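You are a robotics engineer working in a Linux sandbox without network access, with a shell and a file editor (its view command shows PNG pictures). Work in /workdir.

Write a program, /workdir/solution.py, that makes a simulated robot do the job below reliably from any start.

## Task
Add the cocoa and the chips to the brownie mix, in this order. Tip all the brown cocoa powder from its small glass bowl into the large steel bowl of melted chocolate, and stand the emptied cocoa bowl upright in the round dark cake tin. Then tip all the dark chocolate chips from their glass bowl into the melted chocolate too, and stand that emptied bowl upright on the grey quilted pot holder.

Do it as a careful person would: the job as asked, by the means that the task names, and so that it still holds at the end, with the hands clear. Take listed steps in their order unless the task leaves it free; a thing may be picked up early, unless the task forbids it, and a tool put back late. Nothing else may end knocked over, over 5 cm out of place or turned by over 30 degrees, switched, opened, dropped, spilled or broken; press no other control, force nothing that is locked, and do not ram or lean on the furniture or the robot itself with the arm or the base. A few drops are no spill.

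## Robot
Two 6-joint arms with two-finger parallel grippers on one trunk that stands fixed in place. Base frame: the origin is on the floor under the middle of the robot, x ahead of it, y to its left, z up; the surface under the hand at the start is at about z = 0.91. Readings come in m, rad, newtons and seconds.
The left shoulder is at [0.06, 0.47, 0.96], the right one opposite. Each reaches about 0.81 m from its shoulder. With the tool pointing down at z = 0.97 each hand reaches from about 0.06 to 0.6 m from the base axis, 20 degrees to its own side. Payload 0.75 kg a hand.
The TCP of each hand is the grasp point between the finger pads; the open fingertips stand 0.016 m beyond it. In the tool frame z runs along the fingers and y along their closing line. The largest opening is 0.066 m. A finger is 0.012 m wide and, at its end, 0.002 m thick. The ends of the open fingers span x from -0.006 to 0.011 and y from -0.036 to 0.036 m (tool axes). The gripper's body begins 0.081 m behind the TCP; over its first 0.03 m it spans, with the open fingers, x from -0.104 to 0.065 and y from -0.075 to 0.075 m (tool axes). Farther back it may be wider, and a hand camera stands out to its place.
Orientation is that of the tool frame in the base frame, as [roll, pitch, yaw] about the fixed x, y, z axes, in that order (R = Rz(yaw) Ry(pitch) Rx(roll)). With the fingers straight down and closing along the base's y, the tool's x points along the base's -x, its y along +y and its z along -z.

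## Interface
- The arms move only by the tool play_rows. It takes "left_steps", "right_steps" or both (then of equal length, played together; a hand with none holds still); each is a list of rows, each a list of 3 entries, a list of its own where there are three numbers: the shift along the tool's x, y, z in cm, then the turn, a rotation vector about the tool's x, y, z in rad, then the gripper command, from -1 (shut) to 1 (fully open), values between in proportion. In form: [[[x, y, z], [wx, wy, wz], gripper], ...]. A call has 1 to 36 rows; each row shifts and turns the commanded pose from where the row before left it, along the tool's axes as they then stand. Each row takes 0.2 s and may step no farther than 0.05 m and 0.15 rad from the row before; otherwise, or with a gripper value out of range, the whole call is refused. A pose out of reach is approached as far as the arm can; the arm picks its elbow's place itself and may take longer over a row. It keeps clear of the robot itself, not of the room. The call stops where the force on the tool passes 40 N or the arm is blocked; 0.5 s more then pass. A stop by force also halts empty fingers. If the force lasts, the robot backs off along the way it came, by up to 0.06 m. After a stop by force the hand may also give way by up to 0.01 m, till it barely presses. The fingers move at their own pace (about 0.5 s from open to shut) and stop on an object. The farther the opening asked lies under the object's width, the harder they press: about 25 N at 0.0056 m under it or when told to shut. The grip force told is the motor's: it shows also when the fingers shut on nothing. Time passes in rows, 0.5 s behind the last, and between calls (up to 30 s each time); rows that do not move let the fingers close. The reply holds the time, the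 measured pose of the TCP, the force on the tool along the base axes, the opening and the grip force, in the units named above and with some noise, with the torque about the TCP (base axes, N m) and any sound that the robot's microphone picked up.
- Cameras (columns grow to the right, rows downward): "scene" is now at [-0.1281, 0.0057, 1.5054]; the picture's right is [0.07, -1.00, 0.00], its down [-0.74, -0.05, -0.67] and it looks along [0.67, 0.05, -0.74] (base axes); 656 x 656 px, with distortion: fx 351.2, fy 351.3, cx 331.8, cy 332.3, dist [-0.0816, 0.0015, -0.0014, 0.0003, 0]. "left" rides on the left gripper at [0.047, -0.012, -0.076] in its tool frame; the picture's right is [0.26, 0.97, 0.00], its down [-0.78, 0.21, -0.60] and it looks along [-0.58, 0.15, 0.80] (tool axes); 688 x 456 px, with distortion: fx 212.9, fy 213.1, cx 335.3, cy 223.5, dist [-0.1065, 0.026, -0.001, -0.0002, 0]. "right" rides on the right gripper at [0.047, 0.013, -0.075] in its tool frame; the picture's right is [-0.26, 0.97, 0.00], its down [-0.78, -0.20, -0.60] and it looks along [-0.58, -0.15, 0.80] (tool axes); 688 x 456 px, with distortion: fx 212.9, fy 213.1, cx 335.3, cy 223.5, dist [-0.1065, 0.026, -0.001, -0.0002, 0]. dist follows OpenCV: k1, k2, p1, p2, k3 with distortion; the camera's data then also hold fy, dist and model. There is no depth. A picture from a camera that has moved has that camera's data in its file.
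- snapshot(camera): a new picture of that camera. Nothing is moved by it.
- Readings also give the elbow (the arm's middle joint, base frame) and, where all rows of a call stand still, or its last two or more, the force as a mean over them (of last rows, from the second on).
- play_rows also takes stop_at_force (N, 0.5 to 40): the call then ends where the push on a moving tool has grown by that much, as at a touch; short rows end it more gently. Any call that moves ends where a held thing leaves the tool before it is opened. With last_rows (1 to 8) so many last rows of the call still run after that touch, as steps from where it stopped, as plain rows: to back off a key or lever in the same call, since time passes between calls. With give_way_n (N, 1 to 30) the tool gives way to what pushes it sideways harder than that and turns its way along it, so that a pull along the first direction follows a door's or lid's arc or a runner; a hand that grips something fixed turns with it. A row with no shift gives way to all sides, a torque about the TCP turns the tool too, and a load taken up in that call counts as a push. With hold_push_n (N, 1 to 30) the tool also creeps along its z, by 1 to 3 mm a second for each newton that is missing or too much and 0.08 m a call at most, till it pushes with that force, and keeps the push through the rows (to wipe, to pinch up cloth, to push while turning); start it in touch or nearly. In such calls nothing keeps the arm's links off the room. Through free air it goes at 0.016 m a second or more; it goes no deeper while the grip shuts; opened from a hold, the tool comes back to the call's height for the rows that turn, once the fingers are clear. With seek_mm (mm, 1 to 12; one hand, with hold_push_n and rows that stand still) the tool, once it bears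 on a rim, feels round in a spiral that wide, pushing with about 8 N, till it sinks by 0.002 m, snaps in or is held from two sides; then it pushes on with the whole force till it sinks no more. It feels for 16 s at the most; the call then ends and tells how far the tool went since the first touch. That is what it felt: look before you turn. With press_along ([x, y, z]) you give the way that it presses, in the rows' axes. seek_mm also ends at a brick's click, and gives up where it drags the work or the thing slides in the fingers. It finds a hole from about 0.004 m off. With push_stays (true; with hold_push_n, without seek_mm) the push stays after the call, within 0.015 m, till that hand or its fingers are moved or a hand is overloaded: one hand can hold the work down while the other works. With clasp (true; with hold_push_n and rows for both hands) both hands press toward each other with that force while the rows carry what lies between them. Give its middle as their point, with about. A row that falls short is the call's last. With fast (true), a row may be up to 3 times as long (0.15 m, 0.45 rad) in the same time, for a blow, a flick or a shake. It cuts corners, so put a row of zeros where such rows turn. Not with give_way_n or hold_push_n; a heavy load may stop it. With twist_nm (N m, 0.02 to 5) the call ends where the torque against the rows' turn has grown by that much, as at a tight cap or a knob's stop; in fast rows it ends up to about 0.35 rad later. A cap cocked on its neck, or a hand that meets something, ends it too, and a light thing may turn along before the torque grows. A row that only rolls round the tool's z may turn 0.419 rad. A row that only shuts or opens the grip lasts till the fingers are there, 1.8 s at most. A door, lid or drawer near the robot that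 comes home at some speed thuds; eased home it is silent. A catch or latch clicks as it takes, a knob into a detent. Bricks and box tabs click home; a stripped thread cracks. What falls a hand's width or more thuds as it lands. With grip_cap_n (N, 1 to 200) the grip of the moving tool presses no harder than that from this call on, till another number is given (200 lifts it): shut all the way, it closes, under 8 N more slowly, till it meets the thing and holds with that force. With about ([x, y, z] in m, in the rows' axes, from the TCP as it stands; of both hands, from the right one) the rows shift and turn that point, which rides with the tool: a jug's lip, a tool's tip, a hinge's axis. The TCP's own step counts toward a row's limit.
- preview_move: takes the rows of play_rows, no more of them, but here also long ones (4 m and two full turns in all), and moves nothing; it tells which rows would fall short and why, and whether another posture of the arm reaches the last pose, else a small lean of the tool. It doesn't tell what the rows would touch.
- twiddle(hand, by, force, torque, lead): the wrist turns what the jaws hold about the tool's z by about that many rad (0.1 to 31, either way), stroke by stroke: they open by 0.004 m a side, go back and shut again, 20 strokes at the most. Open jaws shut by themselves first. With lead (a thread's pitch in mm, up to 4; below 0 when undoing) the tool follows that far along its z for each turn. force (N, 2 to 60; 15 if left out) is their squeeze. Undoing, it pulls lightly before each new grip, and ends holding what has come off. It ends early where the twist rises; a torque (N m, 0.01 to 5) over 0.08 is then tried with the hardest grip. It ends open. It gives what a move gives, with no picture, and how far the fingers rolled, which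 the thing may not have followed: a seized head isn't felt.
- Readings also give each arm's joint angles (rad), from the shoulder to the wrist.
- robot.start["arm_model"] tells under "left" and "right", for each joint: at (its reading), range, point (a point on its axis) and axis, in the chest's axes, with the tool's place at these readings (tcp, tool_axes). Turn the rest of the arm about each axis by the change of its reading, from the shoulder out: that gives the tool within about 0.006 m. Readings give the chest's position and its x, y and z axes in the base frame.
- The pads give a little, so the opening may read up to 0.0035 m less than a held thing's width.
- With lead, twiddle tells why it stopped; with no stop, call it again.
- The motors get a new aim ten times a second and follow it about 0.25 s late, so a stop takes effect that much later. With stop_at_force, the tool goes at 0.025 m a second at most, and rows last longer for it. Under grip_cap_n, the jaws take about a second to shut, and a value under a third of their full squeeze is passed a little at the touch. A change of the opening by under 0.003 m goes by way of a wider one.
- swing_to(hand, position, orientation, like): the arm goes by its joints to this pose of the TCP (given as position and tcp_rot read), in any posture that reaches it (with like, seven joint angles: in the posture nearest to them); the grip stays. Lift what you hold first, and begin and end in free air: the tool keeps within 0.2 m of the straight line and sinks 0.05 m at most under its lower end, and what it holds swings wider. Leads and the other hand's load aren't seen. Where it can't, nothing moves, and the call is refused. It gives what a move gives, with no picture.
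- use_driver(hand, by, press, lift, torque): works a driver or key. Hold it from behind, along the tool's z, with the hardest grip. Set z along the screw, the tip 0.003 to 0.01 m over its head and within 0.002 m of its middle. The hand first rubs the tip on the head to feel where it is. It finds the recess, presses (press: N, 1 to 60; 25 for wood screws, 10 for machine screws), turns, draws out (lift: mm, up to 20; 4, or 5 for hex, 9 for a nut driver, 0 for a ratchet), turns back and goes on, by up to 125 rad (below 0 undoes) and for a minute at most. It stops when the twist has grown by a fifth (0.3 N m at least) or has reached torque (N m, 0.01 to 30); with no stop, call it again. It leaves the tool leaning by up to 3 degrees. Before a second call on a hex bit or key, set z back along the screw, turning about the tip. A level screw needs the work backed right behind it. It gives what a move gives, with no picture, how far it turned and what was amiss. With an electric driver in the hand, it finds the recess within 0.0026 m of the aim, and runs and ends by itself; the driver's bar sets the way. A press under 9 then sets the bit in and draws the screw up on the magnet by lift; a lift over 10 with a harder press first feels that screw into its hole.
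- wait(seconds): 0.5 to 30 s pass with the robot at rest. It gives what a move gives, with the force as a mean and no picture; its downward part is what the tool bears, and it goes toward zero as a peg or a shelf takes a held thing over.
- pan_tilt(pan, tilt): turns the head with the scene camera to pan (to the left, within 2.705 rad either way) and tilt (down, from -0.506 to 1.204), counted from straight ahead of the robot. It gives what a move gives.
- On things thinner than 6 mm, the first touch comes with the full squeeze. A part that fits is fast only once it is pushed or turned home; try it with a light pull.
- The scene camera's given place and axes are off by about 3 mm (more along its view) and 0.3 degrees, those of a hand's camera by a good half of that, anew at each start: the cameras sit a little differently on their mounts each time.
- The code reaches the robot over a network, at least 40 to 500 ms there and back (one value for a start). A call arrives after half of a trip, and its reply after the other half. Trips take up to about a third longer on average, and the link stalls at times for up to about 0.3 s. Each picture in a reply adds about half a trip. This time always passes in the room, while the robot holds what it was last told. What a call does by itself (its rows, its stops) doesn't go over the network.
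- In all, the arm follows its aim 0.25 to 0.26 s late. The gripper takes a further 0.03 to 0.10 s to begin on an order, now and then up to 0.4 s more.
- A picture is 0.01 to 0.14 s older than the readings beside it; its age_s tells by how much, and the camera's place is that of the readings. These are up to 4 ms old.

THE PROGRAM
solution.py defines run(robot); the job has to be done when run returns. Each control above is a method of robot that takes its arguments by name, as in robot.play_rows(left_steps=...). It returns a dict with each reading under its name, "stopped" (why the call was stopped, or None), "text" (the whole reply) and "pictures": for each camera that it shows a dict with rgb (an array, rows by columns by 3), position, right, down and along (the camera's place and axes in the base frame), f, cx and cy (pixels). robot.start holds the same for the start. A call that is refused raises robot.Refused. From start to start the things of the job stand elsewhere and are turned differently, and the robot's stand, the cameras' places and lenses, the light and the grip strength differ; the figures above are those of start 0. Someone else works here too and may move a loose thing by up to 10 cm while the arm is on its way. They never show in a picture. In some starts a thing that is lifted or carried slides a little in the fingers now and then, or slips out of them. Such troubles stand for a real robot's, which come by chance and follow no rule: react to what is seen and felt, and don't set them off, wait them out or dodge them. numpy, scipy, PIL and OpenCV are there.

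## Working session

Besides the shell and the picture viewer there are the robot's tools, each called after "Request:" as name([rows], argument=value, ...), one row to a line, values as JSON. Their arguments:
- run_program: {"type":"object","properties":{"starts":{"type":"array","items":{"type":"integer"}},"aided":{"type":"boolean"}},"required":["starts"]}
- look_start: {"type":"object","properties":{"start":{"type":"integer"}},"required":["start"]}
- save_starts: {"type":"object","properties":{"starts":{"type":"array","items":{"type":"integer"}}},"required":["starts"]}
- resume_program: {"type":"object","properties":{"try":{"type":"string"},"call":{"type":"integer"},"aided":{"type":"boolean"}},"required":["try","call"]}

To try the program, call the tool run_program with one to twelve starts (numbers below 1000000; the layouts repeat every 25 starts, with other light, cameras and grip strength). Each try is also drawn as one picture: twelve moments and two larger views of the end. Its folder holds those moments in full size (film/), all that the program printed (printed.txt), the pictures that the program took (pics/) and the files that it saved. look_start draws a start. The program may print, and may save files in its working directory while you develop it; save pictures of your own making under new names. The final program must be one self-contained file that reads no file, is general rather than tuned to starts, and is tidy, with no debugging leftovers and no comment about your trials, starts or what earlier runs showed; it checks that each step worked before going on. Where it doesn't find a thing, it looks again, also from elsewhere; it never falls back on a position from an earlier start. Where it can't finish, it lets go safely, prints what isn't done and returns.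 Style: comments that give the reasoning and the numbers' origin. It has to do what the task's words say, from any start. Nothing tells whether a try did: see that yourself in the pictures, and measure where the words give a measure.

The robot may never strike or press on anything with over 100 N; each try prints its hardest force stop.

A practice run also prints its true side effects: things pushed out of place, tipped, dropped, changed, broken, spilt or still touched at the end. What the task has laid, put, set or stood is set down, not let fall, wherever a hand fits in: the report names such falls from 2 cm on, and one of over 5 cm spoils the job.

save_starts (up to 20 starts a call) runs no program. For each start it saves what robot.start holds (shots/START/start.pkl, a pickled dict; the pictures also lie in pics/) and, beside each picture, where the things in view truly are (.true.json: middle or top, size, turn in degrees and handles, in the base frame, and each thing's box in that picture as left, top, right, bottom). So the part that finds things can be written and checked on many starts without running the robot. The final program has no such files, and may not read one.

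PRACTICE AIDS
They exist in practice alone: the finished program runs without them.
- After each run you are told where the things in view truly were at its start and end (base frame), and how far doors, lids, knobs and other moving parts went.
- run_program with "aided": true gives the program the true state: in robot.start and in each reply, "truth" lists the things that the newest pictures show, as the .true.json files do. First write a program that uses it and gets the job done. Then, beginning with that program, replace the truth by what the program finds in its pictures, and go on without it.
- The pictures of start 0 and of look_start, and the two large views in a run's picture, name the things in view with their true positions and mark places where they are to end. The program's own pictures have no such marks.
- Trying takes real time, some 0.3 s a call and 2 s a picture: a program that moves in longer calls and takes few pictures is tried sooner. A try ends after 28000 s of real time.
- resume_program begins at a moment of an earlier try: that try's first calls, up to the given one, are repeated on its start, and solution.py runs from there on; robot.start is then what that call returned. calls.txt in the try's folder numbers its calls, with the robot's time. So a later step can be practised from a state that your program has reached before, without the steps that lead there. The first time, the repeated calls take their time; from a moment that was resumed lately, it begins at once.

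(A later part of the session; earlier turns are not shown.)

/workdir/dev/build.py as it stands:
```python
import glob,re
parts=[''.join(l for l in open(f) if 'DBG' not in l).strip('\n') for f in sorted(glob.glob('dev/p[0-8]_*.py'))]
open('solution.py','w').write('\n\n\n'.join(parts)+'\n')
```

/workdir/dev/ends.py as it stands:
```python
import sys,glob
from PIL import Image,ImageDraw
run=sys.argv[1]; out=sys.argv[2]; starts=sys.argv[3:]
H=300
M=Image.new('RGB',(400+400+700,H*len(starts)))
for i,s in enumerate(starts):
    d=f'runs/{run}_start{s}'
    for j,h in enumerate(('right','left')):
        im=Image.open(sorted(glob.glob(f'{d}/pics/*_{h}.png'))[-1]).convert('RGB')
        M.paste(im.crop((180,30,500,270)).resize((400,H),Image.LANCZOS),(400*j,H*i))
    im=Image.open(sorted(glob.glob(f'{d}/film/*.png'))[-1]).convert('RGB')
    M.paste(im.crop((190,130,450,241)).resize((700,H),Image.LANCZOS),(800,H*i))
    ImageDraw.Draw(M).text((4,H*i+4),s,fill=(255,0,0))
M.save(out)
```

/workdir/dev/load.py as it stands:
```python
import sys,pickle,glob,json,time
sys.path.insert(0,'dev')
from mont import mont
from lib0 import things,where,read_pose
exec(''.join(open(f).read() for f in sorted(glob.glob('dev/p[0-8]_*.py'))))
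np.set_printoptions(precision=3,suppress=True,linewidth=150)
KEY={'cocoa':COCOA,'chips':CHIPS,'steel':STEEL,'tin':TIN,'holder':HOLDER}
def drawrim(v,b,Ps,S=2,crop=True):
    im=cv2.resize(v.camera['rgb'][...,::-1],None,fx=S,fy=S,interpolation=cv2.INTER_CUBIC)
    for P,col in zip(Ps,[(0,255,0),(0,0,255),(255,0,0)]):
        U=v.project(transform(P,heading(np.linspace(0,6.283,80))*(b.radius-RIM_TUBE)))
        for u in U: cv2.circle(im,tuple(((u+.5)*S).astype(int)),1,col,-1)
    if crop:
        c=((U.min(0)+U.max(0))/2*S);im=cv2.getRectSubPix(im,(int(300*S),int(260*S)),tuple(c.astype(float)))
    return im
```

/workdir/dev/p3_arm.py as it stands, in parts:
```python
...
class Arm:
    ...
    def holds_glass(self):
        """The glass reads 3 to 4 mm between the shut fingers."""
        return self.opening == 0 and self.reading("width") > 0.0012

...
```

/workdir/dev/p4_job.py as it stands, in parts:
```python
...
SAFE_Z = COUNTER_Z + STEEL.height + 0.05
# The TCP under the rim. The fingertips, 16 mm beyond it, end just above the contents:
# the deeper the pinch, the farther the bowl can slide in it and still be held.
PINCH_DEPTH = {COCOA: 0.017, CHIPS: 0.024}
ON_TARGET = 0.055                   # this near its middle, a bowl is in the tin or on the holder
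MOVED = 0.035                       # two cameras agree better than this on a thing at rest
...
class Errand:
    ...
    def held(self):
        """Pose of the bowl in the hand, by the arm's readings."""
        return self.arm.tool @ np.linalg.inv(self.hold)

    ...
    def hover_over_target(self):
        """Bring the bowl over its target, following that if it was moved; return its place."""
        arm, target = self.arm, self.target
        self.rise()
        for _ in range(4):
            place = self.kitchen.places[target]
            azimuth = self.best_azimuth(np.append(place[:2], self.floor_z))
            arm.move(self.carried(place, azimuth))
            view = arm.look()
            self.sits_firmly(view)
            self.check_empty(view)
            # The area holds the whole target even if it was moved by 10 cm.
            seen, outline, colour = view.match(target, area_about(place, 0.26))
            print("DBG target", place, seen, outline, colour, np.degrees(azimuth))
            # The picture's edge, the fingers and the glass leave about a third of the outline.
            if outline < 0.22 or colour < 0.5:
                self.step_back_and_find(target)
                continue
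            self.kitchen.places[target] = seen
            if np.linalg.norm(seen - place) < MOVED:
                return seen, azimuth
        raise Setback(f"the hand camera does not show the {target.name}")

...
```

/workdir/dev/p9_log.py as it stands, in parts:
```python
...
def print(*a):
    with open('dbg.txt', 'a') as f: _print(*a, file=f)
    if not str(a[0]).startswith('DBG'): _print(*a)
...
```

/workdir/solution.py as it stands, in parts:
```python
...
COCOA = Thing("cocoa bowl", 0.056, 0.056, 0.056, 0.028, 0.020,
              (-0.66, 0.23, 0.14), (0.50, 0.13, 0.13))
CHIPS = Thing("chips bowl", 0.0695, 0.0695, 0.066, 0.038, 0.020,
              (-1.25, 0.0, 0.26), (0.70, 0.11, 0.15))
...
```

Request:
resume_program(try="033_start92", call=36)

```text
start 92: the program ran to its end; ended at 93 s after 5 calls; force stops 0; side effects: chips bowl is still touched; picture: runs/039_start92/film.png
truly, at the start (base frame, m): small glass bowl of cocoa middle [0.346, -0.233, 0.938], turned 3.0 degrees; large steel mixing bowl middle [0.49, 0.0, 0.963], turned -90.0 degrees; cake tin top [0.58, -0.26, 0.914], turned -90.0 degrees; glass bowl of chocolate chips middle [0.358, 0.327, 0.943], turned -41.0 degrees; pot holder middle [0.58, 0.27, 0.916], turned -90.0 degrees; cake tin middle [0.58, -0.26, 0.947], turned -90.0 degrees
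truly, at the end (base frame, m): small glass bowl of cocoa middle [0.601, -0.247, 0.942], turned -22.0 degrees; large steel mixing bowl middle [0.49, 0.0, 0.963], turned -90.0 degrees; cake tin top [0.58, -0.26, 0.914], turned -90.0 degrees; glass bowl of chocolate chips middle [0.429, 0.326, 1.093], turned -40.0 degrees; pot holder middle [0.58, 0.27, 0.916], turned -90.0 degrees; large glass bowl of sugar middle [0.705, 0.52, 0.963], turned -90.0 degrees; cake tin middle [0.58, -0.26, 0.947], turned -90.0 degrees; top left bench unit drawer middle [0.517, 0.615, 0.779], slid to 0.0 (shut 0.0, open 0.475)
truly, parts that move: top left bench unit drawer slides from 0 (shut) to 475 (open) mm: 0 at the start, 0 to 0 on the way, 0 at the end; second left bench unit drawer slides from 0 (shut) to 475 (open) mm: 0 at the start, 0 to 0 on the way, 0 at the end
0.0041 [0.3195, 0.3706, 0.947]
0.0039 [0.3876, 0.3719, 1.0989]
```

```bash
cd /workdir; cp dev/final_v1.txt solution.py; python - <<'E'
from PIL import Image,ImageDraw
import glob
M=Image.new('RGB',(1800,780))
for i,d in enumerate(sorted(glob.glob('runs/03[6-9]_*'))):
    L=sorted(glob.glob(f'{d}/pics/*_left.png'))[-1]; S=sorted(glob.glob(f'{d}/pics/*_scene.png'))[-1]
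    M.paste(Image.open(L).crop((130,0,580,330)),(450*i,0))
    M.paste(Image.open(S).crop((40,150,340,450)).resize((450,450),Image.LANCZOS),(450*i,330))
    ImageDraw.Draw(M).text((450*i+3,3),d,fill=(255,0,0))
M.save('view/a.png')
E
```

```text
(no output)
```

View /workdir/view/a.png

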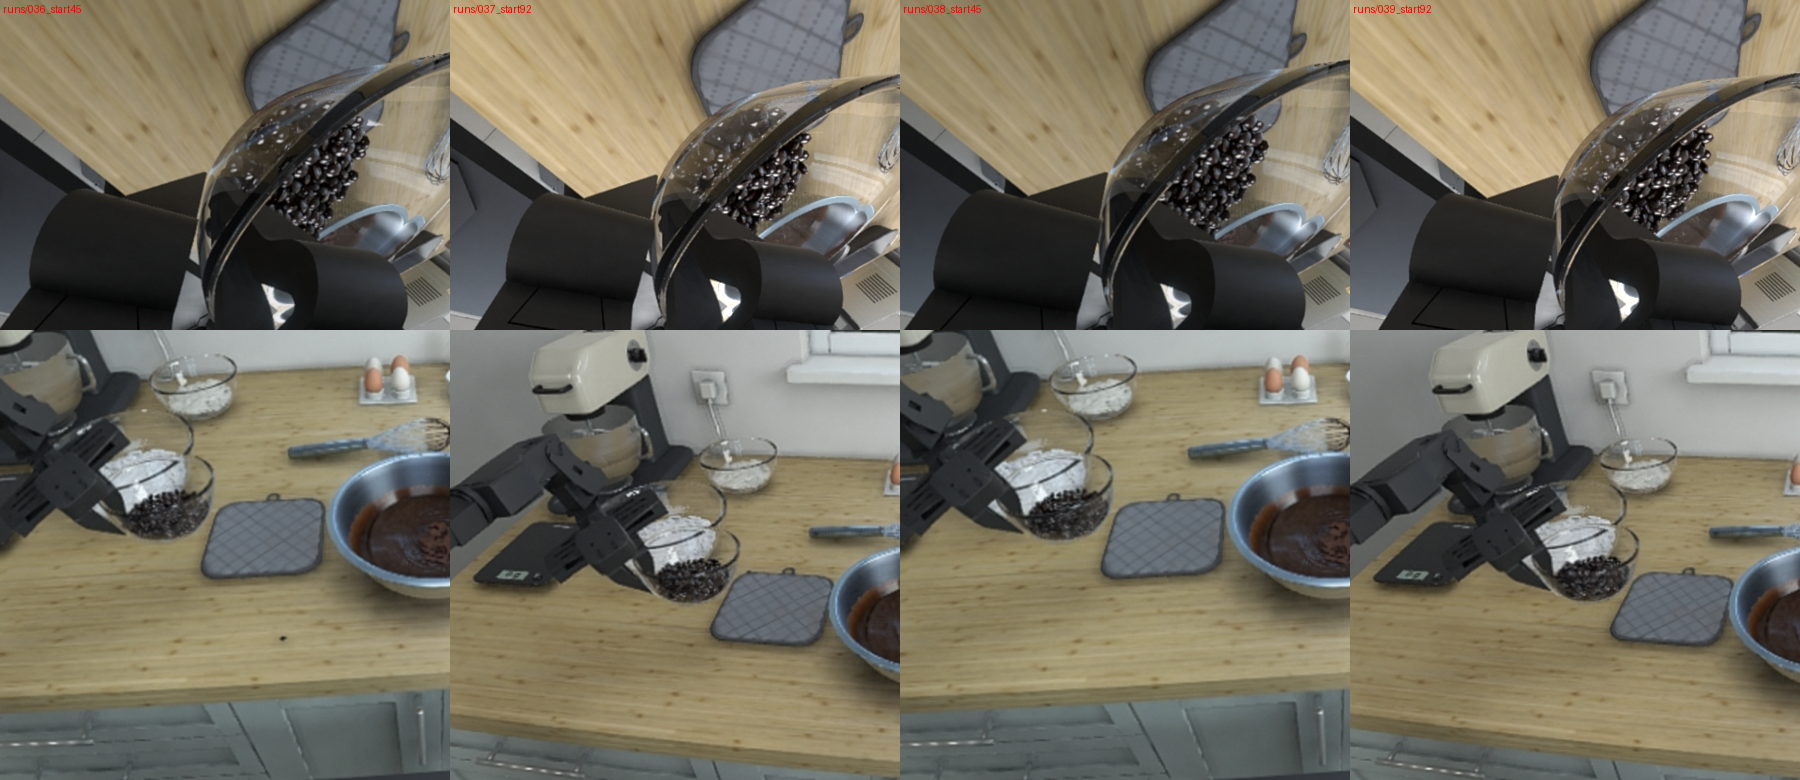

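```bash
cd /workdir; cat dev/t34.py; python dev/t34.py runs/027 runs/028 runs/029 2>&1 | cut -c1-200 | head -70
```

```text
exec(open('dev/load.py').read())
A=[]
for d in sorted(sum((glob.glob(a+'*/log.pkl') for a in sys.argv[1:]),[])):
    log=pickle.load(open(d,'rb'))
    last={h:log[0][2] for h in('left','right')};seq={'left':[],'right':[]}
    for i,(n,kw,r) in enumerate(log):
        if n=='play_rows':
            h='left' if 'left_steps' in kw else 'right';last[h]=r;continue
        if n!='snapshot' or kw['camera']=='scene': continue
        h=kw['camera']
        if not .0012<last[h].get(h+'_width',1)<.009: continue
        for o in things(r):
            if ('cocoa' if h=='right' else 'chips') in o['name']:
                c=transform(np.linalg.inv(read_pose(last[h],h)),np.array(o['centre']))*1e3
                seq[h].append((i,c[2]));A.append((h,c[2]))
    for h in seq:
        z=[x[1] for x in seq[h]]
        if z and (len(sys.argv)==2 or max(z)>(49 if h=="left" else 40)): print(d[5:-8],h,' '.join('%d:%.0f'%x for x in seq[h]))
for h in('left','right'): print(h,np.percentile([z for k,z in A if k==h],[1,10,50,90,99]))
029_start78 right 11:24 19:41 23:42 27:42
left [ 8.4   18.252 23.315 30.2   34.103]
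right [ 9.807 14.583 19.586 27.143 41.429]
```

```bash
cd /workdir; for d in 029_start68 027_start18 029_start67 029_start69; do echo $d; grep -E "spot (steel|pot)|target|stands" runs/$d/dbg.txt | tail -5 | cut -c1-150; done; python - <<'E'
import pickle,glob,numpy as np,re
np.set_printoptions(precision=0,suppress=True,linewidth=200)
A=[]
for d in sorted(glob.glob('runs/02[789]_*')):
    log=pickle.load(open(d+'/log.pkl','rb')); last={}
    for n,kw,r in log:
        for x in r.get('truth') or []: last[x['name']]=np.array(x.get('centre',x.get('top',[0,0,0])))
    l=[x for x in open(d+'/dbg.txt') if 'DBG target' in x][-1]
    p,s=[np.array(v.split(),float) for v in re.findall(r'\[([^\]]*)\]',l)]
    t=last['pot holder'];b=last['glass bowl of chocolate chips']
    A.append(np.r_[(p-t)[:2],(s-t)[:2],(b-s)[:2]]*1e3); print(d[5:],A[-1])
print(np.mean(A,0),np.std(A,0))
E
```

```text
029_start68
DBG spot steel bowl [0.506 0.006 0.91 ] 0.82 0.99
DBG spot pot holder [0.566 0.272 0.91 ] 0.72 1.0
DBG spot steel bowl [0.502 0.008 0.91 ] 0.61 0.9
DBG target [0.566 0.272 0.91 ] [0.568 0.3   0.91 ] 0.37424030900001526 0.9303325 158.62937773065693
DBG stands [0.566 0.328 0.91 ] 0.6655750274658203 [0.562 0.306 0.91 ]
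027_start18
DBG spot steel bowl [0.508 0.006 0.91 ] 0.82 0.98
DBG spot pot holder [0.568 0.272 0.91 ] 0.73 1.0
DBG spot steel bowl [0.504 0.004 0.91 ] 0.57 0.92
DBG target [0.568 0.272 0.91 ] [0.568 0.304 0.91 ] 0.40513670444488525 0.88961774 158.7293628382788
DBG stands [0.562 0.324 0.91 ] 0.5527085065841675 [0.56 0.3  0.91]
029_start67
DBG spot steel bowl [0.504 0.004 0.91 ] 0.83 0.99
DBG spot pot holder [0.576 0.272 0.91 ] 0.66 1.0
DBG spot steel bowl [ 0.502 -0.008  0.91 ] 0.57 0.93
DBG target [0.576 0.272 0.91 ] [0.57  0.278 0.91 ] 0.5400378108024597 0.9296539 159.0071466268859
DBG stands [0.566 0.292 0.91 ] 0.68047034740448 [0.57 0.28 0.91]
029_start69
DBG spot steel bowl [0.54  0.002 0.91 ] 0.83 0.98
DBG spot pot holder [0.626 0.272 0.91 ] 0.7 1.0
DBG spot steel bowl [0.54  0.002 0.91 ] 0.55 0.92
DBG target [0.626 0.272 0.91 ] [0.612 0.282 0.91 ] 0.65570068359375 0.9696901 160.7279921671919
DBG stands [0.612 0.298 0.91 ] 0.6818307638168335 [0.61  0.278 0.91 ]
027_start10 [-16.   2. -14.  -2.   3.  12.]
027_start18 [-12.   2. -12.  34.  -2.  -5.]
027_start26 [ -4.   4. -16.  10.  -1.   5.]
027_start38 [-12.   0. -16.   8.   7.   5.]
027_start39 [ -8.   0. -16.  -6.  -8.  20.]
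027_start41 [ -6.   6. -12.  16.   9.   8.]
027_start44 [-14.   4. -14.  12.   2.   6.]
027_start8 [-14.   4. -14.  14.   1.   7.]
028_start50 [10.  4. 10.  6.  0.  2.]
028_start51 [-20.   0. -14.   2.  -3.   7.]
028_start52 [ -5.   2. -11.   6.  -3.   3.]
028_start53 [ -6.   0. -10.  14.  -6.  -7.]
028_start54 [ -4.  -2. -14.   4.  -1.   6.]
028_start55 [ -2.   0. -22.  10.   5.   7.]
028_start56 [ -2.  10. -18.  10.  -8.  -8.]
028_start58 [-14.   2. -10.   8.  -7.  -2.]
028_start59 [ -8.   1. -24.   1.   9.   1.]
028_start60 [-10.  -2. -12. -20.  -8.  -4.]
028_start61 [ -2.   6. -14.   2.  -3.   4.]
028_start62 [-4.  8. -8. 20. -5.  2.]
029_start63 [ -6.   0. -14.   4.  -6.   2.]
029_start64 [ -2.   4. -14.  -4.   8.  10.]
029_start65 [-14.   8. -20.   8.  -4.   2.]
029_start66 [ -8.   2. -10.  14.  -5.   6.]
029_start67 [ -4.   2. -10.   8.  -7.  10.]
029_start68 [-14.   2. -12.  30.   1.  11.]
029_start69 [ -4.   2. -18.  12.   4.  11.]
029_start77 [ -5.   4. -15.   6.  -9.   8.]
029_start78 [-16.   2. -10.  10.   7.   8.]
[ -8.   3. -13.   8.  -1.   5.] [ 6.  3.  6. 10.  6.  6.]
```

```bash
cd /workdir; python - <<'E'
import pickle,glob,numpy as np,re
np.set_printoptions(precision=0,suppress=True,linewidth=200)
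R={'t':[],'h':[]}
for d in sorted(glob.glob('runs/02[789]_*')):
    log=pickle.load(open(d+'/log.pkl','rb')); last={};first={}
    for n,kw,r in log:
        for x in r.get('truth') or []:
            last[x['name']]=np.array(x.get('centre',x.get('top',[0,0,0]))); first.setdefault(x['name'],last[x['name']])
    L=[[np.array(v.split(),float) for v in re.findall(r'\[([^\]]*)\]',x)] for x in open(d+'/dbg.txt') if 'DBG target' in x]
    for k,sg,tn,bn in (('t',-1,'cake tin','small glass bowl of cocoa'),('h',1,'pot holder','glass bowl of chocolate chips')):
        p,s=[l for l in L if l[0][1]*sg>0][-1]
        R[k].append(np.r_[(last[bn]-first[tn])[:2],(p-s)[:2]]*1e3)
for k,A in R.items():
    A=np.array(A)
    for w in (0,.5,1):
        E=A[:,:2]+w*A[:,2:]; print(k,w,E.mean(0),E.std(0),np.sort(np.linalg.norm(E,axis=1))[-4:], np.sort(E[:,0])[:3])
E
```

```text
t 0 [11.  1.] [ 7. 11.] [22. 23. 23. 26.] [-7. -5.  3.]
t 0.5 [11.  2.] [5. 6.] [18. 20. 22. 22.] [0. 1. 6.]
t 1 [11.  3.] [5. 4.] [18. 18. 20. 23.] [-1.  5.  6.]
h 0 [-14.  13.] [ 7. 11.] [28. 31. 32. 42.] [-26. -24. -24.]
h 0.5 [-12.  10.] [7. 8.] [23. 24. 26. 30.] [-21. -20. -20.]
h 1 [-9.  7.] [8. 6.] [21. 21. 24. 26.] [-23. -21. -18.]
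```

```bash
cd /workdir; python - <<'E'
s=open('dev/p4_job.py').read()
a='''            self.kitchen.places[target] = seen
            if np.linalg.norm(seen - place) < MOVED:
                return seen, azimuth
'''
b='''            if np.linalg.norm(seen - place) < MOVED:     # the mean evens out the cameras' errors
                return (seen + place) / 2, azimuth
            self.kitchen.places[target] = seen
'''
assert a in s; s=s.replace(a,b)
a='''# The TCP under the rim. The fingertips, 16 mm beyond it, end just above the contents:
# the deeper the pinch, the farther the bowl can slide in it and still be held.
PINCH_DEPTH = {COCOA: 0.017, CHIPS: 0.024}
'''
b='''# The TCP under the rim. The deeper the pinch, the farther the bowl can slide in it and
# still be held, but the fingertips, 16 mm beyond the TCP, must end above the contents.
PINCH_DEPTH = {COCOA: 0.017, CHIPS: 0.020}
'''
assert a in s; s=s.replace(a,b)
open('dev/p4_job.py','w').write(s)
s=open('dev/p3_arm.py').read()
s=s.replace("The glass reads 3 to 4 mm","The glass reads 3 to 6 mm"); open('dev/p3_arm.py','w').write(s)
E
python dev/build.py; python -c "import solution"; awk 'length>100' solution.py; diff solution.py dev/final_v1.txt; cp solution.py dev/final_v2.txt
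```

```text
324c324
<         """The glass reads 3 to 6 mm between the shut fingers."""
---
>         """The glass reads 3 to 4 mm between the shut fingers."""
415,417c415,417
< # The TCP under the rim. The deeper the pinch, the farther the bowl can slide in it and
< # still be held, but the fingertips, 16 mm beyond the TCP, must end above the contents.
< PINCH_DEPTH = {COCOA: 0.017, CHIPS: 0.020}
---
> # The TCP under the rim. The fingertips, 16 mm beyond it, end just above the contents:
> # the deeper the pinch, the farther the bowl can slide in it and still be held.
> PINCH_DEPTH = {COCOA: 0.017, CHIPS: 0.024}
719,720d718
<             if np.linalg.norm(seen - place) < MOVED:     # the mean evens out the cameras' errors
<                 return (seen + place) / 2, azimuth
721a720,721
>             if np.linalg.norm(seen - place) < MOVED:
>                 return seen, azimuth
```

Request:
run_program(starts=[46,47,49,70,73,83,85,88,91,102,117,118])

```text
start 46: the program ran to its end; ended at 125 s after 57 calls; force stops 0; side effects: none; picture: runs/040_start46/film.png
truly, at the start (base frame, m): small glass bowl of cocoa middle [0.378, -0.285, 0.938], turned 162.0 degrees; large steel mixing bowl middle [0.49, -0.05, 0.963], turned -90.0 degrees; cake tin top [0.58, -0.31, 0.914], turned -90.0 degrees; glass bowl of chocolate chips middle [0.352, 0.231, 0.943], turned -139.0 degrees; pot holder middle [0.58, 0.22, 0.916], turned -90.0 degrees; cake tin middle [0.58, -0.31, 0.947], turned -90.0 degrees; kitchen scale tare button middle [0.594, 0.695, 0.929], slid to -0.0 (shut 0.0, open 0.002); top left bench unit drawer middle [0.517, 0.565, 0.779], slid to 0.0 (shut 0.0, open 0.475)
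truly, at the end (base frame, m): small glass bowl of cocoa middle [0.6, -0.309, 0.942], turned 131.0 degrees; large steel mixing bowl middle [0.49, -0.05, 0.963], turned -90.0 degrees; cake tin top [0.58, -0.31, 0.914], turned -90.0 degrees; glass bowl of chocolate chips middle [0.559, 0.232, 0.953], turned -113.0 degrees; pot holder middle [0.58, 0.22, 0.916], turned -90.0 degrees; cake tin middle [0.58, -0.31, 0.947], turned -90.0 degrees; top left bench unit drawer middle [0.517, 0.565, 0.779], slid to 0.0 (shut 0.0, open 0.475); large glass bowl of sugar middle [0.705, 0.47, 0.963], turned -90.0 degrees
truly, parts that move: kitchen scale tare button slides from 0 (shut) to 2 (open) mm: -0 at the start, -0 to -0 on the way, -0 at the end; top left bench unit drawer slides from 0 (shut) to 475 (open) mm: 0 at the start, 0 to 0 on the way, 0 at the end; top right bench unit drawer slides from 0 (shut) to 475 (open) mm: 0 at the start, 0 to 0 on the way, 0 at the end

start 47: the program ran to its end; ended at 120 s after 59 calls; force stops 0; side effects: none; picture: runs/040_start47/film.png
truly, at the start (base frame, m): small glass bowl of cocoa middle [0.378, -0.295, 0.938], turned -111.0 degrees; large steel mixing bowl middle [0.49, 0.05, 0.963], turned -90.0 degrees; cake tin top [0.58, -0.21, 0.914], turned -90.0 degrees; glass bowl of chocolate chips middle [0.374, 0.335, 0.943], turned -73.0 degrees; pot holder middle [0.625, 0.325, 0.916], turned -94.0 degrees; cake tin middle [0.58, -0.21, 0.947], turned -90.0 degrees; top right bench unit drawer middle [0.517, -0.565, 0.779], slid to 0.0 (shut 0.0, open 0.475)
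truly, at the end (base frame, m): small glass bowl of cocoa middle [0.605, -0.204, 0.942], turned -133.0 degrees; large steel mixing bowl middle [0.49, 0.05, 0.963], turned -90.0 degrees; cake tin top [0.58, -0.21, 0.914], turned -90.0 degrees; glass bowl of chocolate chips middle [0.615, 0.328, 0.953], turned -43.0 degrees; pot holder middle [0.625, 0.325, 0.916], turned -94.0 degrees; cake tin middle [0.58, -0.21, 0.947], turned -90.0 degrees; top right bench unit drawer middle [0.517, -0.565, 0.779], slid to 0.0 (shut 0.0, open 0.475)
truly, parts that move: top right bench unit drawer slides from 0 (shut) to 475 (open) mm: 0 at the start, 0 to 0 on the way, 0 at the end; second right bench unit drawer slides from 0 (shut) to 475 (open) mm: 0 at the start, 0 to 0 on the way, 0 at the end; top left bench unit drawer slides from 0 (shut) to 475 (open) mm: 0 at the start, 0 to 0 on the way, 0 at the end

start 49: the program ran to its end; ended at 139 s after 57 calls; force stops 0; side effects: none; picture: runs/040_start49/film.png
truly, at the start (base frame, m): small glass bowl of cocoa middle [0.394, -0.281, 0.938], turned 11.0 degrees; large steel mixing bowl middle [0.49, -0.05, 0.963], turned -90.0 degrees; cake tin top [0.58, -0.31, 0.914], turned -90.0 degrees; glass bowl of chocolate chips middle [0.36, 0.263, 0.943], turned -1.0 degrees; pot holder middle [0.551, 0.22, 0.916], turned -87.0 degrees; cake tin middle [0.58, -0.31, 0.947], turned -90.0 degrees; kitchen scale tare button middle [0.594, 0.695, 0.929], slid to -0.0 (shut 0.0, open 0.002); top left bench unit drawer middle [0.517, 0.565, 0.779], slid to 0.0 (shut 0.0, open 0.475)
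truly, at the end (base frame, m): small glass bowl of cocoa middle [0.588, -0.314, 0.942], turned -24.0 degrees; large steel mixing bowl middle [0.49, -0.05, 0.963], turned -90.0 degrees; glass bowl of chocolate chips middle [0.532, 0.223, 0.953], turned 17.0 degrees; pot holder middle [0.551, 0.22, 0.916], turned -87.0 degrees; cake tin middle [0.58, -0.31, 0.947], turned -90.0 degrees; top left bench unit drawer middle [0.517, 0.565, 0.779], slid to 0.0 (shut 0.0, open 0.475); large glass bowl of sugar middle [0.705, 0.47, 0.963], turned -90.0 degrees
truly, parts that move: kitchen scale tare button slides from 0 (shut) to 2 (open) mm: -0 at the start, -0 to -0 on the way, -0 at the end; top left bench unit drawer slides from 0 (shut) to 475 (open) mm: 0 at the start, 0 to 0 on the way, 0 at the end; top right bench unit drawer slides from 0 (shut) to 475 (open) mm: 0 at the start, 0 to 0 on the way, 0 at the end; right bench cupboard door turns from 0 (shut) to 108 (open) degrees: 0 at the start, 0 to 0 on the way, 0 at the end

start 70: the program ran to its end; ended at 117 s after 57 calls; force stops 0; side effects: none; picture: runs/040_start70/film.png
truly, at the start (base frame, m): small glass bowl of cocoa middle [0.343, -0.363, 0.938], turned -36.0 degrees; large steel mixing bowl middle [0.49, -0.05, 0.963], turned -90.0 degrees; cake tin top [0.58, -0.31, 0.914], turned -90.0 degrees; glass bowl of chocolate chips middle [0.362, 0.285, 0.943], turned 11.0 degrees; pot holder middle [0.58, 0.22, 0.916], turned -90.0 degrees; cake tin middle [0.58, -0.31, 0.947], turned -90.0 degrees; kitchen scale tare button middle [0.594, 0.695, 0.929], slid to -0.0 (shut 0.0, open 0.002); top left bench unit drawer middle [0.517, 0.565, 0.779], slid to 0.0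 (shut 0.0, open 0.475)
truly, at the end (base frame, m): small glass bowl of cocoa middle [0.597, -0.311, 0.942], turned -71.0 degrees; large steel mixing bowl middle [0.49, -0.05, 0.963], turned -90.0 degrees; cake tin top [0.58, -0.31, 0.914], turned -90.0 degrees; glass bowl of chocolate chips middle [0.565, 0.23, 0.953], turned 40.0 degrees; pot holder middle [0.58, 0.22, 0.916], turned -90.0 degrees; cake tin middle [0.58, -0.31, 0.947], turned -90.0 degrees; kitchen scale tare button middle [0.594, 0.695, 0.929], slid to -0.0 (shut 0.0, open 0.002); top left bench unit drawer middle [0.517, 0.565, 0.779], slid to 0.0 (shut 0.0, open 0.475)
truly, parts that move: kitchen scale tare button slides from 0 (shut) to 2 (open) mm: -0 at the start, -0 to -0 on the way, -0 at the end; top left bench unit drawer slides from 0 (shut) to 475 (open) mm: 0 at the start, 0 to 0 on the way, 0 at the end; top right bench unit drawer slides from 0 (shut) to 475 (open) mm: 0 at the start, 0 to 0 on the way, 0 at the end; second left bench unit drawer slides from 0 (shut) to 475 (open) mm: 0 at the start, 0 to 0 on the way, 0 at the end

start 73: the program ran to its end; ended at 121 s after 57 calls; force stops 0; side effects: none; picture: runs/040_start73/film.png
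truly, at the start (base frame, m): small glass bowl of cocoa middle [0.378, -0.4, 0.938], turned -75.0 degrees; large steel mixing bowl middle [0.49, -0.05, 0.963], turned -90.0 degrees; cake tin top [0.58, -0.31, 0.914], turned -90.0 degrees; glass bowl of chocolate chips middle [0.37, 0.315, 0.943], turned 64.0 degrees; pot holder middle [0.58, 0.22, 0.916], turned -90.0 degrees; cake tin middle [0.58, -0.31, 0.947], turned -90.0 degrees; kitchen scale tare button middle [0.594, 0.695, 0.929], slid to -0.0 (shut 0.0, open 0.002); top left bench unit drawer middle [0.517, 0.565, 0.779], slid to 0.0 (shut 0.0, open 0.475)
truly, at the end (base frame, m): small glass bowl of cocoa middle [0.589, -0.311, 0.942], turned -112.0 degrees; large steel mixing bowl middle [0.49, -0.05, 0.963], turned -90.0 degrees; glass bowl of chocolate chips middle [0.566, 0.229, 0.953], turned 86.0 degrees; pot holder middle [0.58, 0.22, 0.916], turned -90.0 degrees; cake tin middle [0.58, -0.31, 0.947], turned -90.0 degrees; kitchen scale tare button middle [0.594, 0.695, 0.929], slid to -0.0 (shut 0.0, open 0.002); top left bench unit drawer middle [0.517, 0.565, 0.779], slid to 0.0 (shut 0.0, open 0.475)
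truly, parts that move: kitchen scale tare button slides from 0 (shut) to 2 (open) mm: -0 at the start, -0 to -0 on the way, -0 at the end; top left bench unit drawer slides from 0 (shut) to 475 (open) mm: 0 at the start, 0 to 0 on the way, 0 at the end; top right bench unit drawer slides from 0 (shut) to 475 (open) mm: 0 at the start, 0 to 0 on the way, 0 at the end; second right bench unit drawer slides from 0 (shut) to 475 (open) mm: 0 at the start, 0 to 0 on the way, 0 at the end; second left bench unit drawer slides from 0 (shut) to 475 (open) mm: 0 at the start, 0 to 0 on the way, 0 at the end

start 83: the program ran to its end; ended at 124 s after 57 calls; force stops 0; side effects: none; picture: runs/040_start83/film.png
truly, at the start (base frame, m): small glass bowl of cocoa middle [0.368, -0.327, 0.938], turned -93.0 degrees; large steel mixing bowl middle [0.49, -0.05, 0.963], turned -90.0 degrees; cake tin top [0.606, -0.32, 0.914], turned 180.0 degrees; glass bowl of chocolate chips middle [0.342, 0.25, 0.943], turned 109.0 degrees; pot holder middle [0.58, 0.22, 0.916], turned -90.0 degrees; cake tin middle [0.606, -0.32, 0.947], turned 180.0 degrees; kitchen scale tare button middle [0.594, 0.695, 0.929], slid to -0.0 (shut 0.0, open 0.002); top left bench unit drawer middle [0.517, 0.565, 0.779], slid to 0.0 (shut 0.0, open 0.475)
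truly, at the end (base frame, m): small glass bowl of cocoa middle [0.621, -0.321, 0.942], turned -127.0 degrees; large steel mixing bowl middle [0.49, -0.05, 0.963], turned -90.0 degrees; cake tin top [0.606, -0.32, 0.914], turned 180.0 degrees; glass bowl of chocolate chips middle [0.572, 0.238, 0.953], turned 133.0 degrees; pot holder middle [0.58, 0.22, 0.916], turned -90.0 degrees; cake tin middle [0.606, -0.32, 0.947], turned 180.0 degrees; kitchen scale tare button middle [0.594, 0.695, 0.929], slid to -0.0 (shut 0.0, open 0.002); top left bench unit drawer middle [0.517, 0.565, 0.779], slid to 0.0 (shut 0.0, open 0.475)
truly, parts that move: kitchen scale tare button slides from 0 (shut) to 2 (open) mm: -0 at the start, -0 to -0 on the way, -0 at the end; top left bench unit drawer slides from 0 (shut) to 475 (open) mm: 0 at the start, 0 to 0 on the way, 0 at the end; top right bench unit drawer slides from 0 (shut) to 475 (open) mm: 0 at the start, 0 to 0 on the way, 0 at the end

start 85: the program ran to its end; ended at 119 s after 57 calls; force stops 0; side effects: none; picture: runs/040_start85/film.png
truly, at the start (base frame, m): small glass bowl of cocoa middle [0.293, -0.249, 0.938], turned -150.0 degrees; large steel mixing bowl middle [0.44, 0.0, 0.963], turned -90.0 degrees; cake tin top [0.53, -0.26, 0.914], turned -90.0 degrees; glass bowl of chocolate chips middle [0.303, 0.26, 0.943], turned -28.0 degrees; pot holder middle [0.53, 0.27, 0.916], turned -90.0 degrees; cake tin middle [0.53, -0.26, 0.947], turned -90.0 degrees; large glass bowl of sugar middle [0.655, 0.52, 0.963], turned -90.0 degrees; kitchen scale tare button middle [0.544, 0.745, 0.929], slid to -0.0 (shut 0.0, open 0.002); top left bench unit drawer middle [0.467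, 0.615, 0.779], slid to 0.0 (shut 0.0, open 0.475); top right bench unit drawer middle [0.467, -0.615, 0.779], slid to 0.0 (shut 0.0, open 0.475)
truly, at the end (base frame, m): small glass bowl of cocoa middle [0.532, -0.254, 0.942], turned -179.0 degrees; large steel mixing bowl middle [0.44, 0.0, 0.963], turned -90.0 degrees; glass bowl of chocolate chips middle [0.512, 0.282, 0.953], turned -1.0 degrees; pot holder middle [0.53, 0.27, 0.916], turned -90.0 degrees; cake tin middle [0.527, -0.26, 0.947], turned -90.0 degrees; large glass bowl of sugar middle [0.655, 0.52, 0.963], turned -90.0 degrees; kitchen scale tare button middle [0.544, 0.745, 0.929], slid to -0.0 (shut 0.0, open 0.002); top left bench unit drawer middle [0.467, 0.615, 0.779], slid to 0.0 (shut 0.0, open 0.475); top right bench unit drawer middle [0.467, -0.615, 0.779], slid to 0.0 (shut 0.0, open 0.475)
truly, parts that move: kitchen scale tare button slides from 0 (shut) to 2 (open) mm: -0 at the start, -0 to -0 on the way, -0 at the end; top left bench unit drawer slides from 0 (shut) to 475 (open) mm: 0 at the start, 0 to 0 on the way, 0 at the end; top right bench unit drawer slides from 0 (shut) to 475 (open) mm: 0 at the start, 0 to 0 on the way, 0 at the end

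start 88: the program ran to its end; ended at 120 s after 57 calls; force stops 0; side effects: none; picture: runs/040_start88/film.png
truly, at the start (base frame, m): small glass bowl of cocoa middle [0.35, -0.278, 0.938], turned 51.0 degrees; large steel mixing bowl middle [0.49, 0.0, 0.963], turned -90.0 degrees; cake tin top [0.58, -0.26, 0.914], turned -90.0 degrees; glass bowl of chocolate chips middle [0.357, 0.301, 0.943], turned -48.0 degrees; pot holder middle [0.58, 0.27, 0.916], turned -90.0 degrees; cake tin middle [0.58, -0.26, 0.947], turned -90.0 degrees
truly, at the end (base frame, m): small glass bowl of cocoa middle [0.593, -0.258, 0.942], turned 14.0 degrees; large steel mixing bowl middle [0.49, 0.0, 0.963], turned -90.0 degrees; cake tin top [0.58, -0.26, 0.914], turned -90.0 degrees; glass bowl of chocolate chips middle [0.564, 0.275, 0.953], turned -28.0 degrees; pot holder middle [0.58, 0.27, 0.916], turned -90.0 degrees; cake tin middle [0.58, -0.26, 0.947], turned -90.0 degrees
truly, parts that move: top right bench unit drawer slides from 0 (shut) to 475 (open) mm: 0 at the start, 0 to 0 on the way, 0 at the end; top left bench unit drawer slides from 0 (shut) to 475 (open) mm: 0 at the start, 0 to 0 on the way, 0 at the end

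start 91: the program ran to its end; ended at 120 s after 57 calls; force stops 0; side effects: none; picture: runs/040_start91/film.png
truly, at the start (base frame, m): small glass bowl of cocoa middle [0.303, -0.241, 0.938], turned -179.0 degrees; large steel mixing bowl middle [0.44, 0.0, 0.963], turned -90.0 degrees; cake tin top [0.53, -0.26, 0.914], turned -90.0 degrees; glass bowl of chocolate chips middle [0.308, 0.328, 0.943], turned 165.0 degrees; pot holder middle [0.53, 0.27, 0.916], turned -90.0 degrees; cake tin middle [0.53, -0.26, 0.947], turned -90.0 degrees; large glass bowl of sugar middle [0.655, 0.52, 0.963], turned -90.0 degrees; kitchen scale tare button middle [0.544, 0.745, 0.929], slid to -0.0 (shut 0.0, open 0.002); top right bench unit drawer middle [0.467, -0.615, 0.779], slid to 0.0 (shut 0.0, open 0.475); top left bench unit drawer middle [0.467, 0.615, 0.779], slid to 0.0 (shut 0.0, open 0.475)
truly, at the end (base frame, m): small glass bowl of cocoa middle [0.541, -0.25, 0.942], turned 161.0 degrees; large steel mixing bowl middle [0.44, 0.0, 0.963], turned -90.0 degrees; glass bowl of chocolate chips middle [0.516, 0.291, 0.953], turned -156.0 degrees; pot holder middle [0.53, 0.27, 0.916], turned -90.0 degrees; cake tin middle [0.53, -0.26, 0.947], turned -90.0 degrees; large glass bowl of sugar middle [0.655, 0.52, 0.963], turned -90.0 degrees; top left bench unit drawer middle [0.467, 0.615, 0.779], slid to 0.0 (shut 0.0, open 0.475); top right bench unit drawer middle [0.467, -0.615, 0.779], slid to 0.0 (shut 0.0, open 0.475)
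truly, parts that move: kitchen scale tare button slides from 0 (shut) to 2 (open) mm: -0 at the start, -0 to -0 on the way, -0 at the end; top right bench unit drawer slides from 0 (shut) to 475 (open) mm: 0 at the start, 0 to 0 on the way, 0 at the end; top left bench unit drawer slides from 0 (shut) to 475 (open) mm: 0 at the start, 0 to 0 on the way, 0 at the end; right bench cupboard door turns from 0 (shut) to 108 (open) degrees: 0 at the start, 0 to 0 on the way, 0 at the end; second left bench unit drawer slides from 0 (shut) to 475 (open) mm: 0 at the start, 0 to 0 on the way, 0 at the end

start 102: the program ran to its end; ended at 119 s after 57 calls; force stops 0; side effects: none; picture: runs/040_start102/film.png
truly, at the start (base frame, m): small glass bowl of cocoa middle [0.309, -0.288, 0.938], turned 11.0 degrees; large steel mixing bowl middle [0.44, -0.05, 0.963], turned -90.0 degrees; cake tin top [0.53, -0.31, 0.914], turned -90.0 degrees; glass bowl of chocolate chips middle [0.316, 0.214, 0.943], turned 35.0 degrees; pot holder middle [0.537, 0.218, 0.916], turned -85.0 degrees; cake tin middle [0.53, -0.31, 0.947], turned -90.0 degrees; kitchen scale tare button middle [0.544, 0.695, 0.929], slid to -0.0 (shut 0.0, open 0.002); large glass bowl of sugar middle [0.655, 0.47, 0.963], turned -90.0 degrees; top left bench unit drawer middle [0.467, 0.565, 0.779], slid to 0.0 (shut 0.0, open 0.475)
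truly, at the end (base frame, m): small glass bowl of cocoa middle [0.537, -0.307, 0.942], turned -21.0 degrees; large steel mixing bowl middle [0.44, -0.05, 0.963], turned -90.0 degrees; glass bowl of chocolate chips middle [0.517, 0.221, 0.953], turned 50.0 degrees; pot holder middle [0.537, 0.218, 0.916], turned -85.0 degrees; cake tin middle [0.53, -0.31, 0.947], turned -90.0 degrees; kitchen scale tare button middle [0.544, 0.695, 0.929], slid to -0.0 (shut 0.0, open 0.002); large glass bowl of sugar middle [0.655, 0.47, 0.963], turned -90.0 degrees; top left bench unit drawer middle [0.467, 0.565, 0.779], slid to 0.0 (shut 0.0, open 0.475)
truly, parts that move: kitchen scale tare button slides from 0 (shut) to 2 (open) mm: -0 at the start, -0 to -0 on the way, -0 at the end; top left bench unit drawer slides from 0 (shut) to 475 (open) mm: 0 at the start, 0 to 0 on the way, 0 at the end; top right bench unit drawer slides from 0 (shut) to 475 (open) mm: 0 at the start, 0 to 0 on the way, 0 at the end; right bench cupboard door turns from 0 (shut) to 108 (open) degrees: 0 at the start, 0 to 0 on the way, 0 at the end

start 117: the program ran to its end; ended at 118 s after 58 calls; force stops 0; side effects: none; picture: runs/040_start117/film.png
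truly, at the start (base frame, m): small glass bowl of cocoa middle [0.346, -0.233, 0.938], turned 3.0 degrees; large steel mixing bowl middle [0.49, 0.0, 0.963], turned -90.0 degrees; cake tin top [0.58, -0.26, 0.914], turned -90.0 degrees; glass bowl of chocolate chips middle [0.358, 0.327, 0.943], turned -41.0 degrees; pot holder middle [0.58, 0.27, 0.916], turned -90.0 degrees; cake tin middle [0.58, -0.26, 0.947], turned -90.0 degrees
truly, at the end (base frame, m): small glass bowl of cocoa middle [0.601, -0.253, 0.942], turned -19.0 degrees; large steel mixing bowl middle [0.49, 0.0, 0.963], turned -90.0 degrees; cake tin top [0.58, -0.26, 0.914], turned -90.0 degrees; glass bowl of chocolate chips middle [0.574, 0.283, 0.953], turned -10.0 degrees; pot holder middle [0.58, 0.27, 0.916], turned -90.0 degrees; cake tin middle [0.58, -0.26, 0.947], turned -90.0 degrees
truly, parts that move: top right bench unit drawer slides from 0 (shut) to 475 (open) mm: 0 at the start, 0 to 0 on the way, 0 at the end; right bench cupboard door turns from 0 (shut) to 108 (open) degrees: 0 at the start, 0 to 0 on the way, 0 at the end; top left bench unit drawer slides from 0 (shut) to 475 (open) mm: 0 at the start, 0 to 0 on the way, 0 at the end; second left bench unit drawer slides from 0 (shut) to 475 (open) mm: 0 at the start, 0 to 0 on the way, 0 at the end

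start 118: the program ran to its end; ended at 143 s after 57 calls; force stops 0; side effects: none; picture: runs/040_start118/film.png
truly, at the start (base frame, m): small glass bowl of cocoa middle [0.374, -0.333, 0.938], turned -5.0 degrees; large steel mixing bowl middle [0.508, 0.006, 0.963], turned -177.0 degrees; cake tin top [0.572, -0.275, 0.914], turned -1.0 degrees; glass bowl of chocolate chips middle [0.337, 0.322, 0.943], turned -87.0 degrees; pot holder middle [0.58, 0.27, 0.916], turned -90.0 degrees; cake tin middle [0.572, -0.275, 0.947], turned -1.0 degrees
truly, at the end (base frame, m): small glass bowl of cocoa middle [0.582, -0.267, 0.942], turned -29.0 degrees; large steel mixing bowl middle [0.508, 0.006, 0.963], turned -177.0 degrees; glass bowl of chocolate chips middle [0.569, 0.29, 0.953], turned -49.0 degrees; pot holder middle [0.58, 0.27, 0.916], turned -90.0 degrees; cake tin middle [0.572, -0.275, 0.947], turned -1.0 degrees
truly, parts that move: top right bench unit drawer slides from 0 (shut) to 475 (open) mm: 0 at the start, 0 to 0 on the way, 0 at the end; second right bench unit drawer slides from 0 (shut) to 475 (open) mm: 0 at the start, 0 to 0 on the way, 0 at the end; top left bench unit drawer slides from 0 (shut) to 475 (open) mm: 0 at the start, 0 to 0 on the way, 0 at the end; second left bench unit drawer slides from 0 (shut) to 475 (open) mm: 0 at the start, 0 to 0 on the way, 0 at the end
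```

```bash
cd /workdir; cmp solution.py dev/final_v2.txt && echo same; cat runs/040_*/printed.txt | wc -c; sed -i 's/im.crop((190,130,450,241))/im.crop((170,125,470,254))/' dev/ends.py; python dev/ends.py 040 view/e4.png 46 47 49 70 73 83; python dev/ends.py 040 view/e5.png 85 88 91 102 117 118; python dev/stray.py 'runs/040*'
```

```text
same
0
('040', '{COCOA: 0.017, CHIPS: 0.020}') [3, 1, 0, 1, 2, 1, 1, 0, 2, 3, 1, 1]
```

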